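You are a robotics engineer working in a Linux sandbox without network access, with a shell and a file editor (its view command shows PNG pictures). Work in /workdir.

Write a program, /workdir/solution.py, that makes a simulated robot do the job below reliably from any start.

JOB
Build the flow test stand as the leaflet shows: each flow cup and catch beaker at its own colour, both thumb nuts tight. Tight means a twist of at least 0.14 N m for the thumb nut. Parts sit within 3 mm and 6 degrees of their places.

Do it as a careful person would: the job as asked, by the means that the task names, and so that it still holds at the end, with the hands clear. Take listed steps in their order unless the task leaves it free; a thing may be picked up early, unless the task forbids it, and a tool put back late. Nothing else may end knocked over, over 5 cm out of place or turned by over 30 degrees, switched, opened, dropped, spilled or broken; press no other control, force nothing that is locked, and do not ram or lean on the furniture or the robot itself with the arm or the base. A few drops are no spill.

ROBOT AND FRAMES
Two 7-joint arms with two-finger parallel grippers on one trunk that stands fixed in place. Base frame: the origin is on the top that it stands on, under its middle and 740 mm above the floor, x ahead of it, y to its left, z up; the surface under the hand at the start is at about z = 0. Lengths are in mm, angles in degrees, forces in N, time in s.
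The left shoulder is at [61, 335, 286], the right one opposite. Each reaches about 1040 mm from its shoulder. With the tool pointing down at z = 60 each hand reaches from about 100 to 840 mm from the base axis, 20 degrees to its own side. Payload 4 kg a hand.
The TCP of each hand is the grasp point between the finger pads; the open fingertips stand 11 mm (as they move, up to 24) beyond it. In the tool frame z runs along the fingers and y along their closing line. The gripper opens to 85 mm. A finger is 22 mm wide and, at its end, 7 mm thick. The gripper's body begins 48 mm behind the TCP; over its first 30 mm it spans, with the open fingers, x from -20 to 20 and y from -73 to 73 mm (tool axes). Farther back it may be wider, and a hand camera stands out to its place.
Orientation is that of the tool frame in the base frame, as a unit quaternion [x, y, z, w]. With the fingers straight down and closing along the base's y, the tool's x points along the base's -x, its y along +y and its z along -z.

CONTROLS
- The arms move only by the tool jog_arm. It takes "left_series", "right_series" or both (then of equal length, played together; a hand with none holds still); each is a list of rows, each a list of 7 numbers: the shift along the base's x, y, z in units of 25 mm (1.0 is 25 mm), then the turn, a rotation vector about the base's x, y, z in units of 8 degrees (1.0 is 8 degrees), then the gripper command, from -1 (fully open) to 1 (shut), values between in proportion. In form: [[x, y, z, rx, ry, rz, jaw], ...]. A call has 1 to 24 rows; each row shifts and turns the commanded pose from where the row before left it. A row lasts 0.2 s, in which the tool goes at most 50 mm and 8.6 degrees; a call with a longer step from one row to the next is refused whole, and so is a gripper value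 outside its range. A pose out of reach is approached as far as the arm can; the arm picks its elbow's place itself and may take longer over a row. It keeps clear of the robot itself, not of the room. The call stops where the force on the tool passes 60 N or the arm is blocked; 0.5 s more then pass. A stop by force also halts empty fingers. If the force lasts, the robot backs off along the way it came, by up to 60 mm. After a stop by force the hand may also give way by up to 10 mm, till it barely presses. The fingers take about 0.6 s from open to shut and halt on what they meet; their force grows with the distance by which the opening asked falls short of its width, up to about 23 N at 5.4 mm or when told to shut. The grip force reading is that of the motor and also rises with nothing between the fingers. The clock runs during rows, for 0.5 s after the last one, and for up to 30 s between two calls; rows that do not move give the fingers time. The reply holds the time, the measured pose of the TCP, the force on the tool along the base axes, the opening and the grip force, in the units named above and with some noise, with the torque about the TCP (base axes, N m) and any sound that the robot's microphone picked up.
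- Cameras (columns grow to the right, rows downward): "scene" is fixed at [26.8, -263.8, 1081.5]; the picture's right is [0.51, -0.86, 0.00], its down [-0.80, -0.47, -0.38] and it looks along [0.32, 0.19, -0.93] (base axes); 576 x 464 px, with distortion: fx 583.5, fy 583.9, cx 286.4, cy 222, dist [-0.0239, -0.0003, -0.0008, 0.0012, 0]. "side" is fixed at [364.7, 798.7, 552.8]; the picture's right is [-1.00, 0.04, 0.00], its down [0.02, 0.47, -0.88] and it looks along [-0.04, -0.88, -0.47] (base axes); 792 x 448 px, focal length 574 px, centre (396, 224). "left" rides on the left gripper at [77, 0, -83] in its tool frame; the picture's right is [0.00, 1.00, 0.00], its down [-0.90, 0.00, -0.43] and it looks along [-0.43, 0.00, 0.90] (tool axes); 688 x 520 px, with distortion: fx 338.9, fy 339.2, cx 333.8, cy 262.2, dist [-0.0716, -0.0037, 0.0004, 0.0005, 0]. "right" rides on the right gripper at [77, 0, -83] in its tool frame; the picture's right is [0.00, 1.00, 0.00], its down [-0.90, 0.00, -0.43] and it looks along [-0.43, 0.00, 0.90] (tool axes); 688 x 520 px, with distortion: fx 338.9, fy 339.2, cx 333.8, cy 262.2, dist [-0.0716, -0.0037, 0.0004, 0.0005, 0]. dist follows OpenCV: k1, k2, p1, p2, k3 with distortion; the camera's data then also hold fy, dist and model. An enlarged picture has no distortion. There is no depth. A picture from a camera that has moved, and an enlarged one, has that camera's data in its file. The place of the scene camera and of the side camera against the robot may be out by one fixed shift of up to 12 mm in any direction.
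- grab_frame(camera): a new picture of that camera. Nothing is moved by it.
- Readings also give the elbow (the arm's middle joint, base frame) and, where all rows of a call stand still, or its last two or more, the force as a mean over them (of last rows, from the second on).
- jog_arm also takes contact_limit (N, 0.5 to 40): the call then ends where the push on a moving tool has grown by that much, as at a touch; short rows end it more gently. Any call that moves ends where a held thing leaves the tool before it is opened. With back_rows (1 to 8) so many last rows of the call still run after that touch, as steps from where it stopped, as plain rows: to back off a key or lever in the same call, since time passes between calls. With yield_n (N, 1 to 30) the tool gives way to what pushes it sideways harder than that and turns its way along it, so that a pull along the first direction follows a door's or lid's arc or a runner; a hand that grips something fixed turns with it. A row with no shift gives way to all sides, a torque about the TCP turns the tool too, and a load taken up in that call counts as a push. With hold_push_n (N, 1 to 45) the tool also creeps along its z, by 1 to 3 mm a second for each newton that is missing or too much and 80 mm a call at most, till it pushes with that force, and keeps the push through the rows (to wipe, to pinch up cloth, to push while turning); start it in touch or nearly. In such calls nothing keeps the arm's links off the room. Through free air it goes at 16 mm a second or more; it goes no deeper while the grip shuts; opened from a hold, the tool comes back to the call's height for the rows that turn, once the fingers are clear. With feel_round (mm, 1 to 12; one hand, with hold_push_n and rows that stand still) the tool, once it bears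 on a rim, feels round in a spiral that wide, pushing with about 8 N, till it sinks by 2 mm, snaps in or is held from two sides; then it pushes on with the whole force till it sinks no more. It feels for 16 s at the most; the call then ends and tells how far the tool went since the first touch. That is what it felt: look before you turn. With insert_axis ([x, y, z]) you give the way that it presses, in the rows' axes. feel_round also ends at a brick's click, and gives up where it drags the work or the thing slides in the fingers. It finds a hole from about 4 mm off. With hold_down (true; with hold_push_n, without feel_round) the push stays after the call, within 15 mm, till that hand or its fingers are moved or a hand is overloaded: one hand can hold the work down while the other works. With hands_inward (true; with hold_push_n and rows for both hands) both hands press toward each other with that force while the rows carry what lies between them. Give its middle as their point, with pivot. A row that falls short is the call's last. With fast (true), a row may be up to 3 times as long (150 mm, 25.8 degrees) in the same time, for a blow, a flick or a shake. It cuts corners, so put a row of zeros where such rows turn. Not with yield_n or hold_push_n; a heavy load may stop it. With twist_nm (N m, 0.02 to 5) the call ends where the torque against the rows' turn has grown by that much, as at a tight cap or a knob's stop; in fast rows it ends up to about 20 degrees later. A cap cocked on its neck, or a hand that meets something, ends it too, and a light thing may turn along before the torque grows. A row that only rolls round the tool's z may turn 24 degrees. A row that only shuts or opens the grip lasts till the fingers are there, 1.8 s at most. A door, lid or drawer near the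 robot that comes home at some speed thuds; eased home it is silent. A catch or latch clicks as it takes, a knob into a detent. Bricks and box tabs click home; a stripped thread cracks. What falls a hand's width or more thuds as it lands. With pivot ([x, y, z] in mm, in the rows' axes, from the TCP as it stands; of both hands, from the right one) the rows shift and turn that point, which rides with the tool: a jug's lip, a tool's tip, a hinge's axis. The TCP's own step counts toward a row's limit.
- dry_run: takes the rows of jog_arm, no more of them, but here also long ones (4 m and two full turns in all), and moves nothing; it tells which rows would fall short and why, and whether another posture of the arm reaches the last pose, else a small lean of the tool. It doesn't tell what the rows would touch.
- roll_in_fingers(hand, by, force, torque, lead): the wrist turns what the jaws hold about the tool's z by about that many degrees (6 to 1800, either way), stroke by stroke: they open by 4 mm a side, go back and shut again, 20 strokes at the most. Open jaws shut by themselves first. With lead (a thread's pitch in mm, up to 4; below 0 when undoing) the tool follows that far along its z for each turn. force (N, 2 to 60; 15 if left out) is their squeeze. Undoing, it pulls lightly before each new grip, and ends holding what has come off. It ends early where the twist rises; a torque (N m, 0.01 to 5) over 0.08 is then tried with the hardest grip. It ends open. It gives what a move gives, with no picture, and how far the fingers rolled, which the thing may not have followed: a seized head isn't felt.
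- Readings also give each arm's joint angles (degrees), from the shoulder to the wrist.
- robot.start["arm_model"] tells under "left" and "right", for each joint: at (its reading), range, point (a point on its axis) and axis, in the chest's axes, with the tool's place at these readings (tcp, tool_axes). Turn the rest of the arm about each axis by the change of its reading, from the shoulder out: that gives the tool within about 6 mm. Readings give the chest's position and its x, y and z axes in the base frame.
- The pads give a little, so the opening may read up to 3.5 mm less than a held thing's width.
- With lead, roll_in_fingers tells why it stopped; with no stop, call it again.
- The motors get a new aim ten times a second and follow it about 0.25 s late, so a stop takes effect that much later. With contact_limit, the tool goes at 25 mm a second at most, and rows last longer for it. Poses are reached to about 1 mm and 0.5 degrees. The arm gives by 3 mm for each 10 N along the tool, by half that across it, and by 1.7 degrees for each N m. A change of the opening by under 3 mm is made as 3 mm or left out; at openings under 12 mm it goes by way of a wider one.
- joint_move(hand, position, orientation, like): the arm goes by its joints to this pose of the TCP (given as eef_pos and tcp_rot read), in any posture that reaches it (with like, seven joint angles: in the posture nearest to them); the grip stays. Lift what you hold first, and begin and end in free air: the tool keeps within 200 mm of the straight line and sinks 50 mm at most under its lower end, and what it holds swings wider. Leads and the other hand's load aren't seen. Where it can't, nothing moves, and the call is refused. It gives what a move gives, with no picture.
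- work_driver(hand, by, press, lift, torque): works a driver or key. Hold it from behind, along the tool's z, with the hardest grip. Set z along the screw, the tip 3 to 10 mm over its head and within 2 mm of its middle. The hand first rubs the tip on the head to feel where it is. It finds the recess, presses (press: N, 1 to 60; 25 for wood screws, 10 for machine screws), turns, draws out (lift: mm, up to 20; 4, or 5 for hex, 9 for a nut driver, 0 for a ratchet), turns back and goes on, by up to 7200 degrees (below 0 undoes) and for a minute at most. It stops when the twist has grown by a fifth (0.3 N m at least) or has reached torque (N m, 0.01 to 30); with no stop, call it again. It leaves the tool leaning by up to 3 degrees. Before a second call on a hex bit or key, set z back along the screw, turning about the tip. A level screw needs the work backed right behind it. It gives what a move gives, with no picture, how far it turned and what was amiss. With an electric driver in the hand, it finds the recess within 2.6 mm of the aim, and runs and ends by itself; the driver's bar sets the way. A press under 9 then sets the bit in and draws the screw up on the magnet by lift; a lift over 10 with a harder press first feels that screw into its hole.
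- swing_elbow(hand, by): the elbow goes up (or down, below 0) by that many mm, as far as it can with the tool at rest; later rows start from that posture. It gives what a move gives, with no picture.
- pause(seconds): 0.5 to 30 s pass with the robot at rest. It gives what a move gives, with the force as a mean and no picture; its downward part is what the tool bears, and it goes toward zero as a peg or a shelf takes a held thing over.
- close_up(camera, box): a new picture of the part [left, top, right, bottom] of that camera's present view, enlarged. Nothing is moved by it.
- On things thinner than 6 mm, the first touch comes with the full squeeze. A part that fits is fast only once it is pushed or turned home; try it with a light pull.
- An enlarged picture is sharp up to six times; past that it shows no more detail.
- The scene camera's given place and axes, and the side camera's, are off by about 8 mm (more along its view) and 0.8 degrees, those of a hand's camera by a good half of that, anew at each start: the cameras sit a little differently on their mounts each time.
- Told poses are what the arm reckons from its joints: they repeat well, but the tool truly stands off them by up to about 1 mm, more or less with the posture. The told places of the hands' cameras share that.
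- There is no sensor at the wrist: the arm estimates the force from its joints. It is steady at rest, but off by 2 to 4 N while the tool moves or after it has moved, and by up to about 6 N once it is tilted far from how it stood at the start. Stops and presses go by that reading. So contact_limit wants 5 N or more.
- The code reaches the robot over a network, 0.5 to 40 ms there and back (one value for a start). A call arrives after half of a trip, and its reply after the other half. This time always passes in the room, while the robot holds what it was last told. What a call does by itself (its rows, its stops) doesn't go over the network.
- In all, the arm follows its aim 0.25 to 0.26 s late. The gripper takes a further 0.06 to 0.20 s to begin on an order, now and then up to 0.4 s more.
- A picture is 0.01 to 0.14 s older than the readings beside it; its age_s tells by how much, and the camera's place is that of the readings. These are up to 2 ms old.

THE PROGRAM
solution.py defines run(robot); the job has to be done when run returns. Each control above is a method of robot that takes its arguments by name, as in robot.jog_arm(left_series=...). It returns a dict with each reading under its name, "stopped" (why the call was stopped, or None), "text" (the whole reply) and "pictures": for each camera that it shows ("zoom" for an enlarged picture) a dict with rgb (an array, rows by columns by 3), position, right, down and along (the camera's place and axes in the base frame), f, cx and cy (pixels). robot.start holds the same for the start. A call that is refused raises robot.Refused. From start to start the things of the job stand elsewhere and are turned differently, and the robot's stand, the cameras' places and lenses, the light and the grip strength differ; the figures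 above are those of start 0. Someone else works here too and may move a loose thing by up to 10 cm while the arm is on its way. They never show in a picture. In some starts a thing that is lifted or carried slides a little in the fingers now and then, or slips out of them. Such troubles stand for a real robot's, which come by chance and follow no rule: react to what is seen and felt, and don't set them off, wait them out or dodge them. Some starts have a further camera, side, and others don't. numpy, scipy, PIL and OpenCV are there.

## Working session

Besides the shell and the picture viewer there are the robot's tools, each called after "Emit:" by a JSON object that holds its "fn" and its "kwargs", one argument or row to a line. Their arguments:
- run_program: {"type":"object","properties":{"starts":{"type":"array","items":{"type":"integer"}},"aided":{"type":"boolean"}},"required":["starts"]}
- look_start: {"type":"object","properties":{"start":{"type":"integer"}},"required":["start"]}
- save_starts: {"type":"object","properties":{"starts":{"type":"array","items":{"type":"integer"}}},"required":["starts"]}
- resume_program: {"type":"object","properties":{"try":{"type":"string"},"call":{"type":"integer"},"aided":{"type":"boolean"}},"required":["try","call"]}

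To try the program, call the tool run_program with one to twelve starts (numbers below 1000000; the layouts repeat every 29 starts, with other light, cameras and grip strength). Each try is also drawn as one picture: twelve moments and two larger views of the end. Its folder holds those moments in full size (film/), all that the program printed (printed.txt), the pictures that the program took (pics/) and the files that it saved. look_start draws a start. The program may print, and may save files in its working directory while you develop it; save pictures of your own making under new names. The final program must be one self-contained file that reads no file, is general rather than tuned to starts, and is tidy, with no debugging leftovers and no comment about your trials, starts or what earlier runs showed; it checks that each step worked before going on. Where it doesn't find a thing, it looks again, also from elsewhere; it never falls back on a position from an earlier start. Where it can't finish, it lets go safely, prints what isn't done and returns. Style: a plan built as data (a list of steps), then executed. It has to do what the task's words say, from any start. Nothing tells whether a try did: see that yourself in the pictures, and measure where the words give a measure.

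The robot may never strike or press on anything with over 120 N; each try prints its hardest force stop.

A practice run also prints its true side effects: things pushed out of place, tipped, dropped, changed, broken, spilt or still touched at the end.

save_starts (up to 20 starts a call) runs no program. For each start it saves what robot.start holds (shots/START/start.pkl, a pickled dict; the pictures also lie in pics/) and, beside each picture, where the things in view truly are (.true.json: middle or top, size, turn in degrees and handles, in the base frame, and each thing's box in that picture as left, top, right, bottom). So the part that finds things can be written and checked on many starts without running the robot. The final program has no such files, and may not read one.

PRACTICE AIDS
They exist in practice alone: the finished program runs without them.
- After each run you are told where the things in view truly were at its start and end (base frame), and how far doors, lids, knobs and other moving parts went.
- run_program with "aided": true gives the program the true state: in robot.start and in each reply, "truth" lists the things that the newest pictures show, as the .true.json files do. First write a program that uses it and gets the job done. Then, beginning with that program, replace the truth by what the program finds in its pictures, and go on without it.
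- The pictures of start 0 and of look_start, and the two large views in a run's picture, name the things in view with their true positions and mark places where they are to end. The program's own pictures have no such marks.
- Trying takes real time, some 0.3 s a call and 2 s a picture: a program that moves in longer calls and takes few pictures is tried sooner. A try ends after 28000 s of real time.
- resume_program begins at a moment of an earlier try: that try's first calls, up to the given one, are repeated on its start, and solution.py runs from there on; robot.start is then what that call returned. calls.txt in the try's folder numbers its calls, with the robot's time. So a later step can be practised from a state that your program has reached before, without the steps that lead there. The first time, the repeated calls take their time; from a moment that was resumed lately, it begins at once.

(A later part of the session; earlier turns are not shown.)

```bash
cd /workdir && cat src/c_arm.py src/d_view.py src/e_fit.py
```

```text
# ---------------------------------------------------------------------------------------------
# The robot's body
# ---------------------------------------------------------------------------------------------

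FULL_OPENING = 85.0
JOINT_MARGIN = 7.0
POLE = Thing(Shape(tube(0, 55, 0, 1100), Box((0, 85), (-45, 45), (0, 150)), Box((-200, 700), (-500, 500), (980, 1500))),
             frame())


def fingertip(opening):
    """How far the fingertips stand beyond the TCP; they swing forward as they close."""
    return 24.3 - 57.15 + np.sqrt(57.15 ** 2 - (opening / 2 - 4.9) ** 2)


@lru_cache(None)
def gripper(opening):
    """The fingers and the palm, in the tool frame."""
    half, tip = opening / 2, fingertip(opening)
    finger = [((-11, 11), (half, half + 7), (tip - 37, tip)),
              ((-8, 8), (half + 7, half + 14), (tip - 45, tip - 6)),
              ((-14, 14), (half, half + 33), (tip - 62, tip - 43)),
              ((-19, 19), (min(half + 18, 50), max(half + 32, 70)), (tip - 95, tip - 52))]
    return Shape(*(Box(x, side * np.array(y), z) for x, y, z in finger for side in (-1, 1)),
                 Box((-20, 20), (-42, 42), (-95, -48)))


@lru_cache(None)
def gripper_spheres(opening):
    """The whole hand with its camera and wrist, as rows of centre and radius in the tool frame."""
    fittings = (Box((62, 100), (-22, 22), (-122, -84)), Box((-56, -30), (-18, 18), (-127, -82)),
                Box((30, 85), (-45, 45), (-170, -130)))
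    wrist = [(0, 0, z, 42) for z in range(-125, -250, -25)]
    return np.vstack([solid.spheres() for solid in gripper(opening).solids + fittings] + wrist)


class Arm:
    """Kinematics of one arm. Postures are rows of seven joint angles."""

    SWIVELS = (0, 20, -20, 45, -45)

    def __init__(self, start, side):
        model = start["arm_model"][side]
        chest = frame(np.transpose(start["chest axes"]), start["chest position"])
        self.limits = np.array(model["range"], float).T
        self.reference = np.array(model["at"], float)
        self.points = apply(chest, np.array(model["point"]))
        self.axes = unit(np.array(model["axis"]) @ chest[:3, :3].T)
        self.tool = chest @ frame(Rotation.from_matrix(np.transpose(model["tool_axes"])).as_matrix(), model["tcp"])
        points, axes, tool = self.forward(np.zeros(7))
        self.signs = np.sign([axes[i, 1 if i % 2 else 2] for i in range(7)])
        self.straight_tool = frame(tool[:3, :3])
        self.shoulder = np.array([*points[0, :2], points[1, 2]])
        self.upper, self.fore, self.wrist = np.diff([points[1, 2], points[3, 2], points[5, 2], tool[2, 3]])
        self.column = Thing(Shape(tube(0, 56, 0, self.shoulder[2] + 55, self.shoulder[:2])), frame())

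    def forward(self, postures):
        """The joints' points and axes, and the tool's pose."""
        turns = turn(self.axes, postures - self.reference)
        turns[..., :3, 3] = self.points - (turns[..., :3, :3] @ self.points[..., None])[..., 0]
        chain, points, axes = np.eye(4), [], []
        for i in range(7):
            chain = chain @ turns[..., i, :, :]
            points.append(chain[..., :3, :3] @ self.points[i] + chain[..., :3, 3])
            axes.append(chain[..., :3, :3] @ self.axes[i])
        return np.stack(points, -2), np.stack(axes, -2), chain @ self.tool

    def follow(self, postures, goals, rounds=6):
        """The postures next to the given ones that reach the goals, as jogging finds them; NaN where none does."""
        postures = np.array(np.broadcast_to(postures, goals.shape[:-2] + (7,)))
        for _ in range(rounds):
            points, axes, tool = self.forward(postures)
            twist = np.cross(tool[..., :3, :3], goals[..., :3, :3], axis=-2).sum(-1) / 2
            error = np.concatenate([(goals - tool)[..., :3, 3] / 300, twist], -1)
            effect = np.concatenate([np.cross(axes, tool[..., None, :3, 3] - points) / 300, axes], -1)
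            system = np.swapaxes(effect, -1, -2) @ effect + 1e-4 * np.eye(6)
            step = np.degrees(effect @ np.linalg.solve(system, error[..., None]))[..., 0]
            postures += step / np.maximum(abs(step).max(-1, keepdims=True) / 20, 1)
        return np.where((norm(error) < 0.01)[..., None], postures, np.nan)

    def rough_postures(self, goals):
        """Elbow-up postures for each goal, over the swivels and both ways of the wrist, good to a few degrees."""
        goals = goals[..., None, :, :]
        span = goals[..., :3, 3] - self.wrist * goals[..., :3, 2] - self.shoulder
        swivel = np.radians(self.SWIVELS)
        with np.errstate(invalid="ignore"):
            elbow = np.arccos((norm(span) ** 2 - self.upper ** 2 - self.fore ** 2) / (2 * self.upper * self.fore))
            ahead, aside = (self.fore * np.sin(elbow) * part(swivel) for part in (np.cos, np.sin))
            radial = np.sqrt(span[..., 0] ** 2 + span[..., 1] ** 2 - aside ** 2)
        lean = np.arctan2(radial, span[..., 2]) - np.arctan2(ahead, self.upper + self.fore * np.cos(elbow))
        heading = np.arctan2(span[..., 1], span[..., 0]) - np.arctan2(aside, radial)
        arm = np.degrees(np.broadcast_arrays(heading, lean, swivel, elbow))
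        forearm = turn(Z, arm[0]) @ turn(Y, arm[1]) @ turn(Z, arm[2]) @ turn(Y, arm[3])
        rest = inverse(forearm) @ goals @ self.straight_tool.T
        wrist = np.degrees([np.arctan2(rest[..., 1, 2], rest[..., 0, 2]), np.arccos(np.clip(rest[..., 2, 2], -1, 1)),
                            np.arctan2(rest[..., 2, 1], -rest[..., 2, 0])])
        flipped = [wrist[0] + 180, -wrist[1], wrist[2] + 180]
        angles = np.concatenate([np.stack([*arm, *way], -1) for way in (wrist, flipped)], -2)
        return (angles * self.signs + 180) % 360 - 180

    def margin(self, postures):
        """How far postures are from the joints' limits and from a stretched elbow or wrist."""
        room = np.minimum(postures - self.limits[0], self.limits[1] - postures).min(-1)
        return np.nan_to_num(np.minimum(room, abs(postures[..., [3, 5]]).min(-1) - 8), nan=-180)

    def link_spheres(self, postures):
        """Centres and radii of spheres along the upper arm, the forearm and the wrist."""
        points, _, tool = self.forward(postures)
        stations = [points[..., 1, :], points[..., 3, :], points[..., 5, :], tool[..., :3, 3] - 250 * tool[..., :3, 2]]
        links = [(0, np.linspace(0.4, 1, 7), 56), (1, np.linspace(0.12, 1, 8), 52), (2, [0.5, 1], 46)]
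        centres = [stations[i] + (stations[i + 1] - stations[i]) * share for i, shares, _ in links for share in shares]
        return np.stack(centres, -2), np.array([radius for _, shares, radius in links for _ in shares], float)


# ---------------------------------------------------------------------------------------------
# Pictures
# ---------------------------------------------------------------------------------------------

TINTS = {"purple": (125, 70, 150), "green": (45, 125, 85), "orange": (215, 105, 45), "blue": (60, 125, 180),
         "white": (205, 200, 190), "black": (55, 55, 55), "wood": (190, 160, 110)}


class View:
    """A picture and its camera. The hand that carries the camera corrects its place and hides part of it."""

    def __init__(self, picture, hand=None):
        self.rgb, self.hand = picture["rgb"], hand
        axes = np.column_stack([picture["right"], picture["down"], picture["along"]])
        self.told = frame(Rotation.from_matrix(axes).as_matrix(), picture["position"])
        self.focal = np.array([picture["f"], picture.get("fy", picture["f"])])
        self.centre = np.array([picture["cx"], picture["cy"]]) - 0.5
        self.distortion = picture.get("dist", np.zeros(5))
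        self.size = np.array(self.rgb.shape[1::-1])
        self.fingers = Thing(gripper(round(hand.width)), hand.pose) if hand else None
        self.mask = None

    @property
    def pose(self):
        return self.told @ self.hand.mount if self.hand else self.told

    @property
    def eye(self):
        return self.pose[:3, 3]

    @property
    def hidden(self):
        """Which pixels the hand's own fingers cover, as its camera is now known to sit."""
        if self.mask is None or self.mask[0] is not self.hand.mount:
            self.mask = self.hand.mount, self.covered_by([self.fingers], 1.0)
        return self.mask[1]

    def lens(self, local):
        """The pixels of points in the camera's frame; points behind it land far outside the picture."""
        depth = np.maximum(local[..., 2], 1e-3)
        x, y = local[..., 0] / depth, local[..., 1] / depth
        k1, k2, p1, p2, k3 = (float(k) for k in self.distortion)
        r2 = np.minimum(x * x + y * y, 2.5)
        gain = 1 + r2 * (k1 + r2 * (k2 + r2 * k3)) + 2 * np.clip(p1 * y + p2 * x, -0.1, 0.1)
        return np.stack([x * gain + p2 * r2, y * gain + p1 * r2], -1) * self.focal + self.centre

    def project(self, points):
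        return self.lens(apply(inverse(self.pose), points))

    def shows(self, pixels, border=0):
        return ((pixels >= border) & (pixels <= self.size - 1 - border)).all(-1)

    def sample(self, image, pixels):
        """The image's values at a two-dimensional array of pixels."""
        pixels = np.clip(pixels, -9, 9999).astype(np.float32)
        return cv2.remap(image, pixels[..., 0], pixels[..., 1], cv2.INTER_LINEAR, borderMode=cv2.BORDER_REPLICATE)

    def covered_by(self, things, grow=2.0):
        """Which pixels the things cover, each solid grown by so many mm."""
        mask = np.zeros(self.rgb.shape[:2], np.uint8)
        for thing, solid in ((thing, solid) for thing in things for solid in thing.shape.solids):
            local = apply(inverse(self.pose) @ thing.pose, solid.skin(max(np.ptp(solid.corners, axis=0)) / 8))
            local = local[local[:, 2] > 8]
            if len(local):
                hull = cv2.convexHull(np.clip(self.lens(local), -4000, 4000).astype(np.int32))
                cv2.fillConvexPoly(mask, hull, 1)
                width = 2 * grow * self.focal[0] / max(np.median(local[:, 2]), 40)
                cv2.polylines(mask, [hull], True, 1, int(np.clip(width, 1, 200)))
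        return mask.astype(bool)


def match_stand(view, yaws=range(-30, 31, 3)):
    """The stand's pose that best explains a picture, with how well it does (1 at best)."""
    cell = 3.0
    xs, ys = np.arange(-105, 75, cell), np.arange(-180, 180, cell)
    points = grid(xs, ys, [BASE_TOP])
    template = np.tile(TINTS["wood"], (len(points), 1))
    paints = [("white", SLAB), *RINGS.items(), *SQUARES.items(), *(("black", seat) for seat in BLACK_SEATS)]
    for colour, solid in paints:
        template[solid.distance(points) < 0.5] = TINTS[colour]

    def stressed(rgb):
        level = np.log(cv2.GaussianBlur(rgb.astype(np.float32), (0, 0), 1.2) + 20)
        return level - 0.7 * level.mean(-1, keepdims=True)

    template = stressed(template.reshape(len(xs), len(ys), 3))
    us, vs = np.arange(-50, 800, cell), np.arange(-750, 750, cell)
    best = (0.0, frame())
    for yaw in yaws:
        pixels = view.project(apply(turn(Z, yaw), grid(us, vs, [BASE_TOP]))).reshape(len(us), len(vs), 2)
        top_view = np.where(view.shows(pixels)[..., None], view.sample(view.rgb, pixels), TINTS["wood"])
        top_view = stressed(top_view)
        scores = cv2.matchTemplate(top_view, template, cv2.TM_CCOEFF_NORMED)
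        i, j = np.unravel_index(scores.argmax(), scores.shape)
        if scores[i, j] > best[0]:
            best = (float(scores[i, j]), turn(Z, yaw) @ shift((us[i] - xs[0], vs[j] - ys[0], 0)))
    return best


# ---------------------------------------------------------------------------------------------
# Fitting a model's edges to pictures
# ---------------------------------------------------------------------------------------------

Fit = namedtuple("Fit", "pose support edges information")
FREE = (30, 30, 30, 20, 20, 20)
RESTING = (20, 20, 1.5, 2, 2, 20)


def visible_edges(thing, view, blockers):
    """The thing's edge points and directions, in its own frame, that the view shows."""
    step = max(norm(thing.shape.bounds.high - thing.shape.bounds.low) / 90, 2.5)
    points, tangents = thing.shape.outline(apply(inverse(thing.pose), view.eye[None])[0], step)
    placed = apply(thing.pose, points)
    pixels = view.project(placed)
    seen = view.shows(pixels, 6)
    seen[seen] = ~view.hidden[tuple(pixels[seen, ::-1].astype(int).T)]
    rays = placed[seen, None] + unit(view.eye - placed[seen])[:, None] * (4 * 1.15 ** np.arange(30) - 1)[:, None]
    ahead = norm(rays - placed[seen, None]) < norm(view.eye - placed[seen, None])
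    seen[seen] = ((clearance([b for b in blockers if b is not thing], rays, 0, 3.0) > 0.8) | ~ahead).all(1)
    return points[seen], tangents[seen]


def find_edges(view, points, tangents, reach):
    """Looks across each edge point for an edge in the picture, within reach (mm).

    Returns how far off it lies (mm), the direction in space that this is measured along, the edge's
    contrast and the size of a pixel there.
    """
    pixels = view.project(points)
    along = unit(view.project(points + 0.3 * tangents) - pixels)
    across = along[:, ::-1] * [1, -1]
    normals = unit(np.cross(tangents, points - view.eye))
    scale = np.sum((view.project(points + normals) - pixels) * across, 1)
    normals, scale = normals * np.sign(scale)[:, None], abs(scale)
    step = np.maximum(reach * scale / 8, 0.7)
    offsets = np.arange(-13, 14) * step[:, None]
    strip = pixels[:, None] + offsets[..., None] * across[:, None]
    slide = (along * np.clip(0.6 * scale, 1, 4)[:, None])[:, None]
    level = np.log(sum(view.sample(view.rgb, strip + side * slide).astype(np.float32) for side in (-1, 0, 1)) + 45)
    slope = norm(level[:, 4:] + 2 * (level[:, 3:-1] - level[:, 1:-3]) - level[:, :-4]) / 4
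    before, peak, after = slope[:, :-2], slope[:, 1:-1], slope[:, 2:]
    fraction = np.clip(0.5 * (before - after) / np.minimum(before + after - 2 * peak, -1e-6), -0.5, 0.5)
    misses = (offsets[:, 3:-3] + fraction * step[:, None]) / scale[:, None]
    nearness = np.exp(-(misses / np.maximum(reach, 1.5 / scale)[:, None]) ** 2)
    merit = np.where((peak >= before) & (peak > after), peak / (peak + 0.25) * nearness, 0)
    best = np.arange(len(points)), merit.argmax(1)
    return misses[best], normals, np.where(merit[best] > 0, peak[best], 0), 1 / scale


def fit(thing, views, blockers=(), doubt=FREE, reaches=(5, 4, 3, 2, 1.3, 0.8), axes=np.eye(3)):
    """The pose near the thing's own at which its edges best meet those in the views.

    doubt says how far off the thing may be in shift and turn along the axes. The support of the result is
    the share of the visible edge points that are found in the pictures.
    """
    basis = np.kron(np.eye(2), axes)
    prior = basis @ np.diag(1 / np.square(doubt)) @ basis.T
    pose, support, count, information = thing.pose, 0.0, 0, np.zeros((6, 6))
    blockers = [blocker for blocker in blockers if blocker is not thing]
    for index, reach in enumerate(reaches):
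        if index % 3 == 0:
            outlines = [(view, *visible_edges(Thing(thing.shape, pose), view, blockers)) for view in views]
            outlines = [outline for outline in outlines if len(outline[1]) > 5]
        if not outlines:
            return Fit(pose, 0.0, 0, np.zeros((6, 6)))
        found = [find_edges(view, apply(pose, points), tangents @ pose[:3, :3].T, reach)
                 for view, points, tangents in outlines]
        misses, normals, contrast, pixel = (np.concatenate(column) for column in zip(*found))
        levers = np.vstack([points for _, points, _ in outlines]) @ pose[:3, :3].T
        effect = np.hstack([normals, np.radians(np.cross(levers, normals))])
        trust = contrast ** 2 / (contrast ** 2 + 0.06 ** 2) / (0.3 + pixel) ** 2
        drift, motion = motion_between(thing.pose, pose), np.zeros(6)
        for _ in range(4):
            left = (misses - effect @ motion) / np.maximum(0.4 * reach, 0.6 * pixel)
            weights = trust / (1 + left ** 2) ** 1.5
            information = effect.T @ (weights[:, None] * effect)
            motion = np.linalg.solve(information + prior, effect.T @ (weights * misses) - prior @ drift)
        pose = displaced(pose, motion)
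        left = (misses - effect @ motion) / (0.5 + 0.7 * pixel)
        support, count = np.mean(np.clip(contrast / 0.1 - 0.4, 0, 1) * np.exp(-left ** 4)), len(misses)
    return Fit(pose, float(support), count, information)


def calibrate(hand, stand, turned, others=(), blockers=()):
    """Finds how a hand's camera truly sits. Returns the stand's pose and the least support of the turned views.

    The turned views show the base from one posture with only the wrist turned, so they share the arm's error.
    """
    yaw = np.degrees(np.arctan2(stand[1, 0], stand[0, 0]))
    views = [*turned, *others]
    slacks = [(0.15, 0.02)] * len(turned) + [(0.8, 0.06)] * len(others)
    guesses = [stand] * len(views) if others else [match_stand(view, yaw + np.arange(-3, 4, 1.5))[1] for view in views]
    for reaches in ((6, 5, 4, 3, 2, 1.3), (2, 1.3, 0.8, 0.8)):
        fits = [fit(Thing(BASE, guess), [view], blockers, (30, 30, 10, 1, 1, 5), reaches)
                for view, guess in zip(views, guesses)]
        sightings = []
        for view, result, slack in zip(views, fits, slacks):
            if result.edges > 150 and result.support > 0.45:
                spreading = np.linalg.inv(result.information) + np.diag(np.repeat(slack, 3) ** 2)
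                sightings.append((view, inverse(view.pose) @ result.pose, np.linalg.cholesky(np.linalg.inv(spreading)).T))

        def poses(unknowns):
            return displaced(frame(), unknowns[:6]), displaced(stand, np.insert(unknowns[6:], 2, [0, 0, 0]))

        def misses(unknowns):
            mount, base = poses(unknowns)
            return np.concatenate([unknowns[:6] / [10, 10, 10, 1, 1, 1]] + [
                weight @ motion_between(base, view.told @ mount @ sight) for view, sight, weight in sightings])

        hand.mount, stand = poses(least_squares(misses, np.zeros(9), loss="soft_l1").x)
        guesses = [stand] * len(views)
    return stand, min(result.support for result in fits[:len(turned)])
```

```bash
cd /workdir && cat src/f_find.py
```

```text
# ---------------------------------------------------------------------------------------------
# Finding parts: the views vote on where in space each colour is, and edge fits test the best places
# ---------------------------------------------------------------------------------------------

# The hue and its half width (degrees) and the least strength of each colour, in the plane of log(R/G) and log(G/B).
HUES = {"green": (160, 24, 0.3), "blue": (205, 21, 0.22), "purple": (305, 27, 0.25), "red": (10, 17, 0.5),
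        "orange": (41, 13, 0.68), "brass": (74, 9, 0.55), "lime": (95, 12, 0.5)}
BOARD_CHROMA, TABLE_CHROMA = (0.16, 0.29), (0.27, 0.42)
VOXEL = 4.0

Sighting = namedtuple("Sighting", "score kind colour fit views")


def ground(points):
    """The height of the table, the board or the base under points of the stand's frame."""
    return np.max([np.where((abs(points - box.corners.mean(0)) < (box.high - box.low) / 2)[..., :2].all(-1), box.high[2], 0)
                   for box in (BOARD, SLAB)], 0)


def colour_maps(view, stand, colours):
    """For each colour, how surely each pixel has it, after balancing the picture on the wood."""
    level = np.log(cv2.GaussianBlur(view.rgb, (0, 0), 0.8).astype(np.float32) + 6)
    chroma = level[..., :2] - level[..., 1:]
    wood = grid(spread(-300, 200, 12), spread(-560, 560, 12), [0.0])
    wood[:, 2] = ground(wood)
    pixels = view.project(apply(stand, wood))
    seen = view.shows(pixels) & (wood[:, 2] < BASE_TOP)
    seen[seen] = ~view.hidden[tuple(pixels[seen, ::-1].astype(int).T)]
    if seen.sum() > 30:
        expected = np.where(wood[seen, 2:] > 0, BOARD_CHROMA, TABLE_CHROMA)
        chroma -= np.median(chroma[tuple(pixels[seen, ::-1].astype(int).T)] - expected, 0).clip(-0.2, 0.2)
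    strength, hue = cv2.cartToPolar(chroma[..., 0], chroma[..., 1], angleInDegrees=True)

    def sureness(colour):
        if colour == "grey":
            return np.clip((0.27 - strength) / 0.1, 0, 1)
        middle, width, least = HUES[colour]
        return (np.clip((width - abs((hue - middle + 180) % 360 - 180)) / 4 + 0.5, 0, 1)
                * np.clip((strength - least) / 0.15 + 0.5, 0, 1))

    return [sureness(colour) for colour in colours]


class Votes:
    """For each colour, the share of the views that see it at each point above a patch of the table."""

    def __init__(self, views, stand, fixed, known, colours, area):
        self.stand, self.colours = stand, list(colours)
        (x0, y0), (x1, y1) = area
        self.floor = grid(np.arange(x0, x1, VOXEL), np.arange(y0, y1, VOXEL), [0.0])
        self.floor[:, 2] = ground(self.floor)
        self.size = (len(np.arange(x0, x1, VOXEL)), len(np.arange(y0, y1, VOXEL)))
        heights = np.arange(0, 120, VOXEL)
        totals = np.zeros((len(heights), *self.size, len(self.colours) + 2), np.uint16)
        for view in views:
            free = ~(view.hidden | view.covered_by([fixed["leaflet"], fixed["sill"], *known]))
            wooden = free & view.covered_by([fixed["table"]], 0) & ~view.covered_by([fixed["base"], fixed["leaflet's foot"]])
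            layers = [image * (wooden if colour == "grey" else free)
                      for colour, image in zip(self.colours, colour_maps(view, stand, self.colours))]
            image = (np.dstack(layers + [free, wooden]) * np.float32(255)).astype(np.uint8)
            to_camera = inverse(view.pose) @ stand
            eye = inverse(to_camera)[:3, 3]
            local = apply(to_camera, self.floor).astype(np.float32).reshape(*self.size, 3)
            steep = (norm((self.floor - eye)[:, :2]) < 1.25 * eye[2]).reshape(*self.size, 1)
            for total, height in zip(totals, heights):
                pixels = np.where(steep, view.lens(local + np.float32(height * to_camera[:3, 2])).clip(-9, 9999), -9)
                total += cv2.remap(image, pixels.astype(np.float32), None, cv2.INTER_NEAREST)
        self.totals = totals

    def volume(self, colour):
        voters = self.totals[..., -1 if colour == "grey" else -2]
        return self.totals[..., self.colours.index(colour)] / (voters + np.float32(200))

    def candidates(self, kind, colour, most):
        """The poses at which a part best fills the colour's volume, with nothing of that colour beside it."""
        border = int(norm(kind.shape.bounds.high) / VOXEL) + 12
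        volume = np.pad(self.volume(colour), ((0, 0), (border, border), (border, border)))
        reach = int(np.clip(kind.shape.bounds.high[2] / VOXEL, 1, 7))
        likely = ndimage.maximum_filter(ndimage.uniform_filter(volume[1:].max(0), 3), 2 * reach + 1) > 0.4
        cells = np.argwhere(likely[border:-border, border:-border])
        if not len(cells):
            return []
        strides, flat = np.array([volume.shape[2], 1, volume[0].size]), volume.ravel()
        origins = (cells + border) @ strides[:2]
        places, scores = self.floor[cells @ (self.size[1], 1)], []
        for rest in range(len(kind.rests)):
            scores.append(np.array([flat[origins[:, None] + filled @ strides].mean(1)
                                    - flat[origins[:, None] + empty @ strides].mean(1)
                                    for _, filled, empty in resting_poses(kind, rest)]))
        best, found = np.max([score.max(0) for score in scores], 0), []
        for _ in range(most):
            if best.max() < 0.2:
                break
            close = norm(places - places[best.argmax()]) < 10 + 0.6 * kind.shape.bounds.high.max()
            for rest, score in enumerate(scores):
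                index, cell = np.unravel_index((score * close).argmax(), score.shape)
                if score[index, cell] > 0.6 * best.max():
                    pose = self.stand @ shift(places[cell]) @ resting_poses(kind, rest)[index][0]
                    found.append((float(score[index, cell]), pose))
            best[close] = 0
        return found


def set_down(kind, rest):
    """The pose of a part that rests on the plane z = 0 with its middle over the origin."""
    return shift(-apply(frame(kind.rests[rest, :3, :3]), kind.shape.skin(3))[:, 2].min() * Z) @ kind.rests[rest]


@lru_cache(None)
def resting_poses(kind, rest):
    """For each heading of a part that rests over the origin: its pose, voxels that it colours and voxels beside it."""
    step = np.clip(np.degrees(7 / kind.shape.bounds.high.max()), 3, 30)
    poses = []
    for pose in turn(Z, spread(0, 360, step)) @ set_down(kind, rest):
        if all(unlikeness(kind, pose, other) > step / 2 for other in poses):
            poses.append(pose)
    return [(pose, *probes(apply(pose, core(kind.painted or kind.shape, 3)), kind.mirrors)) for pose in poses]


def probes(points, only_top):
    """A sample of the voxels that points lie in, and of voxels beside them."""
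    filled = np.rint(points[points[:, 2] > points[:, 2].max() - (1 if only_top else 999)] / VOXEL).astype(int)
    roof = np.full((100, 100), -1)
    np.maximum.at(roof, tuple((filled[:, :2] + 50).T), filled[:, 2])
    apart, nearest = ndimage.distance_transform_edt(roof < 0, return_indices=True)
    beside = (apart > 2.2) & (apart < 3.3)
    empty = np.column_stack([np.argwhere(beside) - 50, roof[tuple(nearest[:, beside])]])
    return [voxels[np.random.default_rng(0).permutation(len(voxels))[:count]] for voxels, count in ((filled, 130), (empty, 50))]


def unlikeness(kind, one, other):
    """By how many degrees two attitudes of a part differ, as far as that shows."""
    axes = [2] if kind.round else [0, 1, 2]
    return min(angle_between(one[:3, axes].T, (other @ flip)[:3, axes].T).max() for flip in (frame(), *kind.flips))


def twin(kind, pose, like):
    """Of the poses in which a part looks as it does in this one, the nearest to another."""
    pose = max((pose @ flip for flip in (frame(), *kind.flips)), key=lambda pose: np.sum((pose * like)[:3, 2 * kind.round:3]))
    if kind.round:
        swing = unit(np.cross(like[:3, 2], pose[:3, 2])) * angle_between(like[:3, 2], pose[:3, 2])
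        return displaced(like, np.append((pose - like)[:3, 3], swing))
    return pose


def best_views(views, point, count):
    """The views that show a point best, preferring those from different sides."""
    def shows(view):
        pixel = view.project(point[None])[0]
        return view.shows(pixel, 15) and not view.hidden[int(pixel[1]), int(pixel[0])]

    left, chosen = [view for view in views if shows(view)], []
    while left and len(chosen) < count:
        chosen.append(min(left, key=lambda view: norm(view.eye - point) * (1 + sum(
            np.exp(-(angle_between(view.eye - point, other.eye - point) / 20) ** 2) for other in chosen))))
        left.remove(chosen[-1])
    return chosen


def overlap(one, other):
    """How deep two things run into each other."""
    if norm(one.position - other.position) > norm(one.shape.bounds.high) + norm(other.shape.bounds.high):
        return 0.0
    return max(-convex(a.shape).distance(apply(inverse(a.pose) @ b.pose, core(b.shape, 3)), 0).min()
               for a, b in ((one, other), (other, one)))


@lru_cache(None)
def convex(shape):
    """The shape with its hollows filled."""
    def filled(solid):
        if not isinstance(solid, Lathe):
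            return solid
        outside = solid.section[solid.section[:, 1].argmin():solid.section[:, 1].argmax() + 1]
        return Lathe([(0, outside[0, 1]), *outside, (0, outside[-1, 1])], solid.at[:2])

    return Shape(*map(filled, shape.solids))


@lru_cache(None)
def core(shape, step):
    """Points throughout the shape and its hollows."""
    points = grid(*(middles(low, high, step) for low, high in zip(shape.bounds.low, shape.bounds.high)))
    return points[convex(shape).distance(points, 1) < -1]


def look_alikes(kind, pose):
    """Poses that are easily taken for this one: end for end, slid along a long part, or tipped another way."""
    body = (kind.painted if kind.mirrors else kind.shape).bounds
    middle, size = (body.low + body.high) / 2, body.high - body.low
    others = []
    if unlikeness(kind, frame(), turn(X, 180)) > 90:
        across = min(np.eye(3)[:2], key=lambda axis: abs(pose[2, :3] @ axis))
        others.append(pose @ shift(middle) @ turn(across, 180) @ shift(-middle))
    if not kind.round and abs(pose[2, size.argmax()]) < 0.5:
        others += [start @ shift(slide * np.eye(3)[size.argmax()]) for start in (pose, *others)
                   for slide in (-45, -30, -15, 15, 30, 45)]
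    if kind.round and pose[2, 2] < 0.99 and size.max() < 1.5 * size.min():
        attitudes = [frame(), *(turn(Z, spread(0, 300, 60))[:, None] @ turn(Y, [45, 90])).reshape(-1, 4, 4)]
        others += [shift(pose[:3, 3]) @ attitude for attitude in attitudes]
    return others


def sight(kind, pose, views, blockers):
    """Fits a part that rests near a pose. The support falls where it would float, sink in or stand on its head."""
    result = fit(Thing(kind.shape, pose), views, blockers, (8, 8, 4, 12, 12, 12), (5, 4, 3, 2, 1.3, 1))
    gap = clearance(blockers, apply(result.pose, kind.shape.skin(4))).min()
    odd = 0.02 * max(abs(gap) - 2.5, 0) + 0.1 * (kind.round and unlikeness(kind, result.pose, frame()) > 125)
    return result._replace(support=result.support - odd if result.edges > 20 * len(views[:2]) else 0.0)


def best_look_alike(kind, result, views, blockers):
    """The best fit among a fit and those of its look-alikes."""
    for _ in range(2):
        best = max([result, *(sight(kind, pose, views, blockers) for pose in look_alikes(kind, result.pose))],
                   key=lambda result: result.support)
        if best.support < result.support + 0.01:
            break
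        result = best
    return result


def settled(kind, pose, things):
    """The pose made upright if it nearly is, and set down on what it nearly rests on."""
    pose = min((pose @ flip for flip in (frame(), *kind.flips)), key=lambda pose: -round(pose[2, 2], 2))
    if kind.round:
        pose = pose @ turn(Z, np.degrees(np.arctan2(-pose[2, 1], -pose[2, 0])))
    for axis in pose[:3, :3].T[2 if kind.round else 0:]:
        axis = axis * np.sign(axis[2])
        if 0.01 < angle_between(axis, Z) < (6 if kind.round else 2):
            pose = displaced(pose, np.append([0, 0, 0], unit(np.cross(axis, Z)) * angle_between(axis, Z)))
    lifts = np.arange(-3, 3.1, 0.5)
    touching = clearance(things, apply(pose, kind.shape.skin(4)) + lifts[:, None, None] * Z).min(1) < 0
    return shift(lifts[touching.argmin()] * Z) @ pose if touching[0] and not touching[-1] else pose


def find_parts(missing, views, stand, fixed, known, area):
    """Looks for the missing parts in the views and gives a pose to each that is found."""
    wanted = Counter((part.kind, part.colour) for part in missing)
    votes = Votes(views, stand, fixed, known, {colour for _, colour in wanted}, area)
    blockers, sightings = [*fixed.values(), *known], []
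    for (kind, colour), count in wanted.items():
        for fill, pose in votes.candidates(kind, colour, count + 3):
            nearby = best_views(views, pose[:3, 3], 5)
            if len(nearby) > 1:
                result = sight(kind, pose, nearby, blockers)
                sightings.append(Sighting(result.support + 0.5 * fill, kind, colour, result, nearby))
    found = []
    for score, kind, colour, result, nearby in sorted(sightings, key=lambda sighting: -sighting.score):
        takers = [part for part in missing if (part.kind, part.colour) == (kind, colour) and part.pose is None]
        if takers and score > 0.4 and all(overlap(Thing(kind.shape, result.pose), other) < 3 for other in found):
            best = best_look_alike(kind, result, nearby, blockers)
            if score - result.support + best.support > 0.6:
                takers[0].pose = settled(kind, best.pose, blockers)
                takers[0].score = score - result.support + best.support
                found.append(takers[0])
    return sightings
```

```bash
cd /workdir && cat src/g_motion.py src/h_plan.py
```

```text
# ---------------------------------------------------------------------------------------------
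# Moving the arms
# ---------------------------------------------------------------------------------------------

DOWN = turn(Y, 180)
PARKED = np.array([0.0, -10, 0, 95, 0, 25, 0])
TRAVEL_GAP, LINK_GAP = 18.0, 12.0


class Setback(Exception):
    """Something did not go as planned; the step may be tried again."""


class Hand:
    """One arm with its gripper: the last readings, what it holds and how its camera truly sits."""

    def __init__(self, start, side):
        self.side, self.arm = side, Arm(start, side)
        self.mount = frame()
        self.opening = FULL_OPENING
        self.load, self.hold = None, frame()
        self.read(start)
        self.blank = View(start["pictures"][side], self)
        self.told_camera = inverse(self.pose) @ self.blank.told

    def read(self, reply):
        self.posture = np.array(reply[self.side + "_joint angles"], float)
        self.pose = frame(Rotation.from_quat(reply[self.side + "_tcp_rot"]).as_matrix(), reply[self.side + "_eef_pos"])
        self.width = float(np.clip(reply[self.side + "_grip_width"], 0, FULL_OPENING))
        if self.load:
            self.load.pose = self.pose @ self.hold

    def lose(self):
        """Notes that the load is no longer in the fingers, and returns it."""
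        part, self.load = self.load, None
        part.forget()
        return part

    def is_at(self, posture):
        """Whether the tool and the elbow are where this posture has them."""
        (joints, wanted), _, (tool, goal) = self.arm.forward(np.array([self.posture, posture]))
        return norm(motion_between(tool, goal)) < 4 and norm(joints - wanted).max() < 60

    def spheres(self):
        """The gripper and its load as spheres in the tool frame."""
        spheres = gripper_spheres(round(max(self.width, self.opening)))
        if self.load:
            spheres = np.vstack([spheres, np.insert(apply(self.hold, self.load.shape.skin(12)), 3, 0, 1)])
        return spheres

    def body(self, posture):
        """The arm in a posture, as an obstacle for the other arm."""
        centres, radii = self.arm.link_spheres(posture)
        head = apply(self.arm.forward(posture)[2], np.array([[0, 0, -25], [25, 0, -110], [20, 0, -185]]))
        return Thing(Shape(Balls(np.vstack([centres, head]), np.append(radii, [75, 90, 75]))), frame())


class Arms:
    """Moves both arms through the room without touching what is known to be in it."""

    def __init__(self, robot):
        self.robot = robot
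        self.hands = [Hand(robot.start, side) for side in ("right", "left")]
        self.fixed, self.parts = {}, []
        self.haze = None
        self.random = np.random.default_rng(0)

    @property
    def stand(self):
        return self.fixed["base"].pose

    def other(self, hand):
        return self.hands[hand is self.hands[0]]

    def call(self, control, **arguments):
        try:
            reply = getattr(self.robot, control)(**arguments)
        except self.robot.Refused as refusal:
            raise Setback(f"{control} was refused: {refusal}") from None
        for hand in self.hands:
            before = hand.width
            hand.read(reply)
            if hand.load and hand.width < 0.5 * before:
                raise Setback(f"the {hand.lose().kind.name} slipped out of the fingers")
        return reply

    def scenery(self, but=()):
        """The fixed things, the parts that stand about, and the haze in which parts not yet found may stand."""
        but = [*but, *(hand.load for hand in self.hands), None]
        things = [*self.fixed.values(), *self.parts, self.haze, POLE, *(hand.arm.column for hand in self.hands)]
        return [thing for thing in things if thing not in but and thing.pose is not None]

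    def obstacles(self, hand, but=()):
        """All that a hand has to avoid once the other arm is parked."""
        return self.scenery(but) + [self.other(hand).body(PARKED)]

    def link_gaps(self, hand, postures, things):
        centres, radii = hand.arm.link_spheres(postures)
        return clearance([thing for thing in things if thing is not hand.arm.column], centres, radii).min(-1) - LINK_GAP

    def gaps(self, hand, postures, things):
        """The room around the arm, the gripper and its load in each posture."""
        spheres = hand.spheres()
        tool = clearance(things, apply(hand.arm.forward(postures)[2], spheres[:, :3]), spheres[:, 3], TRAVEL_GAP + 5)
        return np.minimum(tool.min(-1), self.link_gaps(hand, postures, things))

    def postures(self, hand, goals, things):
        """For each goal, the most comfortable posture that has room for the links, and its discomfort."""
        rough = hand.arm.rough_postures(goals)
        margin = hand.arm.margin(rough)
        discomfort = abs(rough[..., 2]) / 60 + abs(rough[..., 4]) / 180 + np.maximum(25 - margin, 0) / 15
        usable = margin > JOINT_MARGIN + 2
        usable[usable] = self.link_gaps(hand, rough[usable], things) > 10
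        discomfort = np.where(usable, discomfort, np.inf)
        best = np.nan_to_num(rough[np.arange(len(goals)), discomfort.argmin(1)])
        postures = hand.arm.follow(best, goals, 4)
        return postures, np.where(hand.arm.margin(postures) > JOINT_MARGIN, discomfort.min(1), np.inf)

    def route(self, hand, goal):
        """Postures that lead to the goal by straight joint moves with room all the way, or None."""
        arm, other = hand.arm, self.other(hand)
        things = self.scenery() + [other.body(other.posture)]
        ends = np.array([hand.posture, goal])
        lifted = shift(np.outer([40, 90, 160, 240], Z))[:, None] @ arm.forward(ends)[2]
        between = ends[0] + self.random.uniform(0, 1, (90, 1)) * (ends[1] - ends[0])
        scatter = self.random.normal(0, [20, 20, 20, 20, 20, 25, 30], (90, 7)) - [0, 12, 0, 0, 0, 0, 0]
        vias = np.vstack([arm.follow(ends, lifted).reshape(-1, 7), between + scatter])
        vias = vias[arm.margin(vias) > 3]
        nodes = np.vstack([ends, vias[self.gaps(hand, vias, things) > 8][:45]])
        wanted = np.minimum(self.gaps(hand, nodes, things) - 1.5, TRAVEL_GAP)
        lengths = norm((nodes[:, None] - nodes) * [1, 1, 0.6, 0.8, 0.4, 0.4, 0.15]) + 15
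        checked = set()
        for _ in range(150):
            distances, before = dijkstra(lengths, indices=0, return_predecessors=True)
            if np.isinf(distances[1]):
                break
            path = [1]
            while path[0]:
                path.insert(0, before[path[0]])
            for a, b in zip(path, path[1:]):
                if (a, b) not in checked:
                    share = spread(0, 1, 1.3 / lengths[a, b])
                    tight = np.minimum(wanted[a] + share * lengths[a, b], wanted[b] + (1 - share) * lengths[a, b])
                    gaps = self.gaps(hand, nodes[a] + share[:, None] * (nodes[b] - nodes[a]), things)
                    if (gaps < np.minimum((tight + min(wanted[a], wanted[b])) / 2, TRAVEL_GAP)).any():
                        lengths[a, b] = lengths[b, a] = 0
                        break
                    checked.add((a, b))
            else:
                return nodes[path[1:]]
        return None

    def travel(self, hand, goal):
        """Takes the arm to a posture through free air."""
        if hand.is_at(goal):
            return
        if goal is not PARKED:
            self.travel(self.other(hand), PARKED)
        route = self.route(hand, goal)
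        if route is None:
            raise Setback(f"the {hand.side} arm has no free way")
        for posture in route:
            self.swing(hand, hand.posture, posture)

    def swing(self, hand, start, end):
        """A straight joint move, in pieces so short that the tool cannot stray from the checked path."""
        first, middle, last = hand.arm.forward(np.array([start, (start + end) / 2, end]))[2]
        if norm((middle - (first + last) / 2)[:3, 3]) > 45 or abs(end - start)[:6].max() > 75:
            self.swing(hand, start, (start + end) / 2)
            return self.swing(hand, (start + end) / 2, end)
        reply = self.call("joint_move", hand=hand.side, position=last[:3, 3].tolist(),
                          orientation=Rotation.from_matrix(last[:3, :3]).as_quat().tolist(), like=end.tolist())
        if not hand.is_at(end):
            raise Setback(f"the {hand.side} arm stopped on its way: {reply['stopped']}")

    def rows(self, hand, rows, **options):
        """Plays rows of motions (mm and degrees) with the fingers at the hand's opening."""
        jaw = float(np.clip(1 - 2 * hand.opening / FULL_OPENING, -1, 1))
        series = [(np.asarray(row) / [25, 25, 25, 8, 8, 8]).tolist() + [jaw] for row in rows]
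        for first in range(0, len(series), 24):
            reply = self.call("jog_arm", **{hand.side + "_series": series[first:first + 24]}, **options)
            if reply["stopped"]:
                break
        return reply

    def jog(self, hand, goal, step=20.0, rest=0, **options):
        """Moves the tool straight to a pose. Tells whether it got there without being stopped."""
        motion = motion_between(hand.pose, goal)
        count = int(max(norm(motion[:3]) / step, norm(motion[3:]) / min(step / 2, 7))) + 1
        if hand.arm.margin(hand.arm.follow(hand.posture, goal, 8)) < 1:
            raise Setback(f"the {hand.side} arm is at the end of its reach")
        return not self.rows(hand, [motion / count] * count + [np.zeros(6)] * rest, **options)["stopped"]

    def home_in(self, hand, goal):
        """Takes the tool to a pose close by and makes up for what the arm falls short."""
        self.jog(hand, goal, rest=2)
        for _ in range(2):
            left = motion_between(hand.pose, goal)
            if norm(left[:3]) > 0.25 or norm(left[3:]) > 0.12:
                self.jog(hand, goal, rest=2)

    def grip(self, hand, opening):
        hand.opening = float(np.clip(opening, 0, FULL_OPENING))
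        self.rows(hand, [np.zeros(6)])

    def look(self, hand):
        return View(self.robot.grab_frame(camera=hand.side)["pictures"][hand.side], hand)

    def look_from(self, hand, posture, opening=FULL_OPENING):
        self.travel(hand, posture)
        hand.opening = opening
        self.rows(hand, [np.zeros(6)] * (2 if hand.load or abs(opening - hand.width) < 3 else 5))
        return self.look(hand)

    def sides_seen(self, cameras, spots):
        """For each camera pose and spot, from which of six sides the camera sees it: five around it, or above."""
        blank = self.hands[0].blank
        pixels = blank.lens(apply(inverse(cameras), spots))
        free = (~blank.covered_by([blank.fingers], 5)).astype(np.uint8)
        sight = cameras[:, None, :3, 3] - spots
        steep = angle_between(sight, Z)
        seen = blank.shows(pixels, 30) & (blank.sample(free, pixels) > 0) & (steep < 50)
        rays = (spots + 0 * sight)[seen][:, None] + unit(sight[seen])[:, None] * np.arange(12, 260, 16)[:, None]
        tall = [thing for thing in self.scenery() if thing.shape.bounds.high.max() > 150 and thing is not self.haze]
        seen[seen] = clearance(tall, rays, 0, 8.0).min(1) > 7
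        sector = np.where(steep < 12, 5, np.arctan2(sight[..., 1], sight[..., 0]) * 2.5 / np.pi % 5).astype(int)
        return seen[..., None] & (sector[..., None] == np.arange(6))

    def vantage_points(self, spots, height, pitch, most, earlier=()):
        """Hands and postures from which, together with earlier views, each spot is seen from several sides."""
        low, high = spots.min(0) - pitch, spots.max(0) + pitch
        places = grid(middles(low[0], high[0], pitch), middles(low[1], high[1], pitch), [height])
        tools = (shift(places)[:, None] @ turn(Z, np.arange(0, 360, 45)) @ DOWN).reshape(-1, 4, 4)
        options, cameras, costs = [], [], []
        for hand in self.hands:
            things, spheres = self.obstacles(hand), hand.spheres()
            postures, discomfort = self.postures(hand, tools, things)
            usable = np.isfinite(discomfort)
            usable[usable] = clearance(things, apply(tools[usable], spheres[:, :3]), spheres[:, 3]).min(1) > 25
            options += [(hand, posture) for posture in postures[usable]]
            cameras += list(tools[usable] @ hand.told_camera)
            costs += list(discomfort[usable] + norm(tools[usable, :3, 3] - hand.arm.shoulder) / 300 + 2 * hand.is_at(PARKED))
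        if not options:
            return []
        sides = self.sides_seen(np.array(cameras + [view.pose for view in earlier]), spots)
        chosen, sides, covered = [], sides[:len(options)], sides[len(options):].any(0)
        for _ in range(most):
            worth = np.array([1, 1, 0.7, 0.15, 0.03, 0.01, 0])[covered.sum(1)]
            gains = (sides & ~covered).any(2) @ worth / (1 + 0.05 * np.array(costs))
            if gains.max() > 0:
                chosen.append(options[gains.argmax()])
                covered |= sides[gains.argmax()]
        return sorted(chosen, key=lambda option: (option[0].is_at(PARKED), option[0].side, option[1][6]))


# ---------------------------------------------------------------------------------------------
# Choosing a grip that suits both the place where a part lies and the place where it is to go
# ---------------------------------------------------------------------------------------------

Grip = namedtuple("Grip", "tool width standoff cost")
Station = namedtuple("Station", "cost tool opening way posture")
Carry = namedtuple("Carry", "cost hand grip pick place")

LEAST_GAP, GOOD_GAP = 1.5, 7.0
HEADROOM, SLACK = 45.0, 7.0


@lru_cache(None)
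def grips(kind):
    """The ways to hold a part at its bands, for many leans and depths of the fingers: tool poses in its frame."""
    skin, found = kind.shape.skin(3), []
    for band, lean in product(kind.bands, range(-165, 181, 15)):
        tip, axis = fingertip(band.width), middles(band.low, band.high, 0.5)
        heights = spread(band.low, band.high, max(2.5, len(axis) / 14) if lean % 180 else 2)
        for z, depth in product(heights, (-3, -1, 1, 3, 5, 8, 12) if lean % 180 else (2,)):
            tool = shift(z * Z) @ turn(Z, band.spin) @ turn(Y, lean) @ DOWN @ shift((depth - tip) * Z)
            across, _, along = apply(inverse(tool), np.outer(axis, Z)).T
            padded = (abs(across) < 10) & (along < tip - 1) & (along > tip - 35)
            local = apply(inverse(tool), skin)
            if padded.sum() >= 10 and gripper(round(band.width) + 6).distance(local, 5).min() > 2.2:
                inset = np.minimum(tip - along, 11 - abs(across))[padded].max()
                firmness = min(padded.sum() / min(len(axis), 36), 1) + min(inset, 8) / 8
                standoff = tip - local[abs(local[:, 0]) < 30, 2].min() + 35
                found.append(Grip(tool, band.width, standoff, 2 * (2 - firmness) + (band.high - z) / 80))
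    return found


def spins(kind):
    """The turns about its own axis that make no difference to a part."""
    return turn(Z, np.arange(0, 360, 15 if kind.round else 180))


def slant_cost(tools):
    slant = angle_between(tools[..., :3, 2], -Z)
    return np.where(slant < 92, slant / 60 + (slant / 55) ** 2, np.inf)


def along(way, step=12.0):
    """Offsets all along a way that starts at zero and leads through the given offsets."""
    corners = np.vstack([np.zeros(3), way])
    return np.vstack([a + np.outer(spread(0, 1, step / norm(b - a)), b - a) for a, b in zip(corners, corners[1:])])


def ways_out(part, things):
    """Ways along which the part comes free: straight up if it can, else aside first."""
    up = (part.kind.entry + HEADROOM + 10) * Z
    sideways = turn(Z, np.arange(0, 360, 30))[:, :3, 0]
    ways = [[up]] + [[reach * side + rise * Z, reach * side + up]
                     for reach, rise in ((12, 20), (35, 25), (35, 3), (80, 3)) for side in sideways]
    skin = apply(part.pose, part.shape.skin(6))
    least = min(clearance(things, skin).min(), 0) - 1.5

    def is_free(way):
        offsets = along(way, 6)
        gaps = clearance(things, skin + offsets[:, None]).min(1)
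        return (gaps > np.minimum(least + np.maximum(offsets[:, 2] - 35, 0) / 4, 8)).all()

    return [np.array(way) for way in islice(filter(is_free, ways), 1 if is_free(ways[0]) else 4)]


class Planner(Arms):
    """Works out how to take a part from where it is to a seat."""

    def tightness(self, tools, opening, way, things):
        """What it costs that the gripper comes close to things along a way; infinite where it has no room."""
        spheres = gripper_spheres(round(opening))
        floors = [self.fixed["table"], self.fixed["board"]]
        points = apply(tools, spheres[:, :3])
        gaps = np.where(clearance(floors, points, spheres[:, 3], 5).min(1) > LEAST_GAP, GOOD_GAP, 0)
        others = [thing for thing in things if thing not in floors]
        for offsets in np.broadcast_to(way, (len(tools), *way.shape[-2:])).swapaxes(0, 1):
            free = gaps > LEAST_GAP
            room = clearance(others, points[free] + offsets[free, None], spheres[:, 3], GOOD_GAP)
            gaps[free] = np.minimum(gaps[free], room.min(1, initial=GOOD_GAP))
        return np.where(gaps > LEAST_GAP, 4 * (1 - gaps / GOOD_GAP) ** 2, np.inf)

    def best_station(self, hand, stations, entries, things):
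        """The cheapest of the stations that the arm can work at, with its posture at the entry to it."""
        if not stations:
            return None
        tools = np.array([station.tool for station in stations])
        postures, discomfort = self.postures(hand, tools, things)
        costs = discomfort + [station.cost for station in stations]
        for index in np.argsort(costs)[:min(np.isfinite(costs).sum(), 6)]:
            station = stations[index]
            ends = hand.arm.follow(postures[index], shift([entries[index], *station.way]) @ station.tool, 8)
            if hand.arm.margin(ends).min() > JOINT_MARGIN and self.link_gaps(hand, ends, things).min() > 3:
                return station._replace(cost=costs[index], posture=ends[0])
        return None

    def picks(self, part, grip, ways, things):
        """The tool poses with room to reach in, close on the part and draw it out; and the way in to each."""
        tools = part.pose @ spins(part.kind) @ grip.tool
        tools = tools[np.isfinite(slant_cost(tools))]
        shut = slant_cost(tools) + self.tightness(tools, grip.width, np.zeros((1, 3)), things)
        tools, shut = tools[np.isfinite(shut)], shut[np.isfinite(shut)]
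        if not len(tools):
            return [], []
        entries = -grip.standoff * tools[:, :3, 2]
        openings = np.minimum(grip.width + np.array([22, 14, 8]), FULL_OPENING)
        reaching = [self.tightness(tools, opening, entries[:, None] * spread(0, 1, 0.2)[:, None], things) + narrow
                    for opening, narrow in zip(openings, (0, 0.4, 1.2))]
        drawing = [self.tightness(tools, grip.width, along(way, 25)[1:], things) for way in ways]
        costs = shut + np.min(reaching, 0) + np.min(drawing, 0)
        usable = np.flatnonzero(np.isfinite(costs))
        return [Station(costs[i], tools[i], openings[np.argmin(reaching, 0)[i]], ways[np.argmin(drawing, 0)[i]], None)
                for i in usable], entries[usable]

    def places(self, kind, seats, tool, width, things):
        """The tool poses with room to lower the part into one of the seats and let go; and the way in to each."""
        tools = (seats[:, None] @ spins(kind) @ tool).reshape(-1, 4, 4)
        tools = tools[np.isfinite(slant_cost(tools))]
        if not len(tools):
            return [], []
        way = np.array([(kind.entry + HEADROOM) * Z])
        costs = slant_cost(tools) + self.tightness(tools, width + SLACK, along(way, 20), things)
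        stations = [Station(cost, tool, width + SLACK, way, None) for cost, tool in zip(costs, tools) if np.isfinite(cost)]
        return stations, [way[0]] * len(stations)

    def plan_carry(self, part, seats):
        """The best way found to carry the part to one of the seats, or None."""
        things, options = self.scenery([part]), grips(part.kind)
        ways = ways_out(part, things)
        spun = spins(part.kind) @ np.array([grip.tool for grip in options])[:, None]
        corners = np.array([grid([-11, 11], [-grip.width / 2, grip.width / 2], [fingertip(grip.width)]) for grip in options])

        def least_cost(poses):
            tools = poses[:, None, None] @ spun
            tips = apply(inverse(self.stand) @ tools, corners[:, None])
            return np.where((tips[..., 2] > ground(tips) + LEAST_GAP).all(-1), slant_cost(tools), np.inf).min((0, 2))

        bounds = least_cost(part.pose[None]) + least_cost(seats) + [grip.cost for grip in options]
        best = Carry(np.inf, None, None, None, None)
        for index in np.argsort(bounds)[:300 if ways else 0]:
            if bounds[index] + 1.5 >= best.cost:
                break
            grip = options[index]
            picks = self.picks(part, grip, ways, things)
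            places = picks[0] and self.places(part.kind, seats, grip.tool, grip.width, things)
            for hand in self.hands if places else ():
                around = self.obstacles(hand, [part])
                pick = self.best_station(hand, *picks, around)
                place = pick and self.best_station(hand, *places, around)
                if place:
                    carry = Carry(grip.cost + pick.cost + place.cost + 0.3 * hand.is_at(PARKED), hand, grip, pick, place)
                    best = min(best, carry, key=lambda carry: carry.cost)
        return best if best.hand else None

    def free_spots(self, part, near):
        """Places on flat ground with room around them for the part, the nearest to a point first."""
        reach = norm(part.shape.bounds.high[1:])
        spots = grid(spread(-300, 300, 20), spread(-500, 500, 20), [0.0])
        heights = ground(spots[:, None] + grid([-reach, 0, reach], [-reach, 0, reach], [0]))
        spots[:, 2] = heights.max(1)
        spots = apply(self.stand, spots[(np.ptp(heights, axis=1) == 0) & (spots[:, 2] < BASE_TOP)])
        things = self.scenery([part, self.fixed["table"], self.fixed["board"]])
        room = clearance(things, spots[:, None] + np.outer([10, 80, 150], Z), 0, reach + 60).min(1) - reach
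        merit = np.where((room > 15) & (norm(spots - part.position) > 60), 4 * room - norm(spots - near), -np.inf)
        while np.isfinite(merit).any():
            spot = spots[merit.argmax()]
            merit[norm(spots - spot) < 90] = -np.inf
            yield spot

    def plan_relay(self, part, seat):
        """A carry to a free spot from which the part can be taken on to its seat, or at least is better placed."""
        origin, makeshift = part.pose, None
        for spot, rest in product(islice(self.free_spots(part, seat[:3, 3]), 5), range(part.kind.safe_rests)):
            stops = shift(spot) @ turn(Z, np.arange(0, 360, 45)) @ set_down(part.kind, rest)
            for _ in range(3):
                carry = self.plan_carry(part, stops)
                if not carry:
                    break
                part.pose = carry.place.tool @ inverse(carry.grip.tool)
                onward, stop, part.pose = self.plan_carry(part, seat[None]), part.pose, origin
                if onward:
                    return carry
                if not makeshift or stop[2, 2] > makeshift[0] + 0.1:
                    makeshift = stop[2, 2], carry
                stops = stops[[unlikeness(part.kind, stop, other) > 50 for other in stops]]
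        return makeshift and makeshift[1]
```

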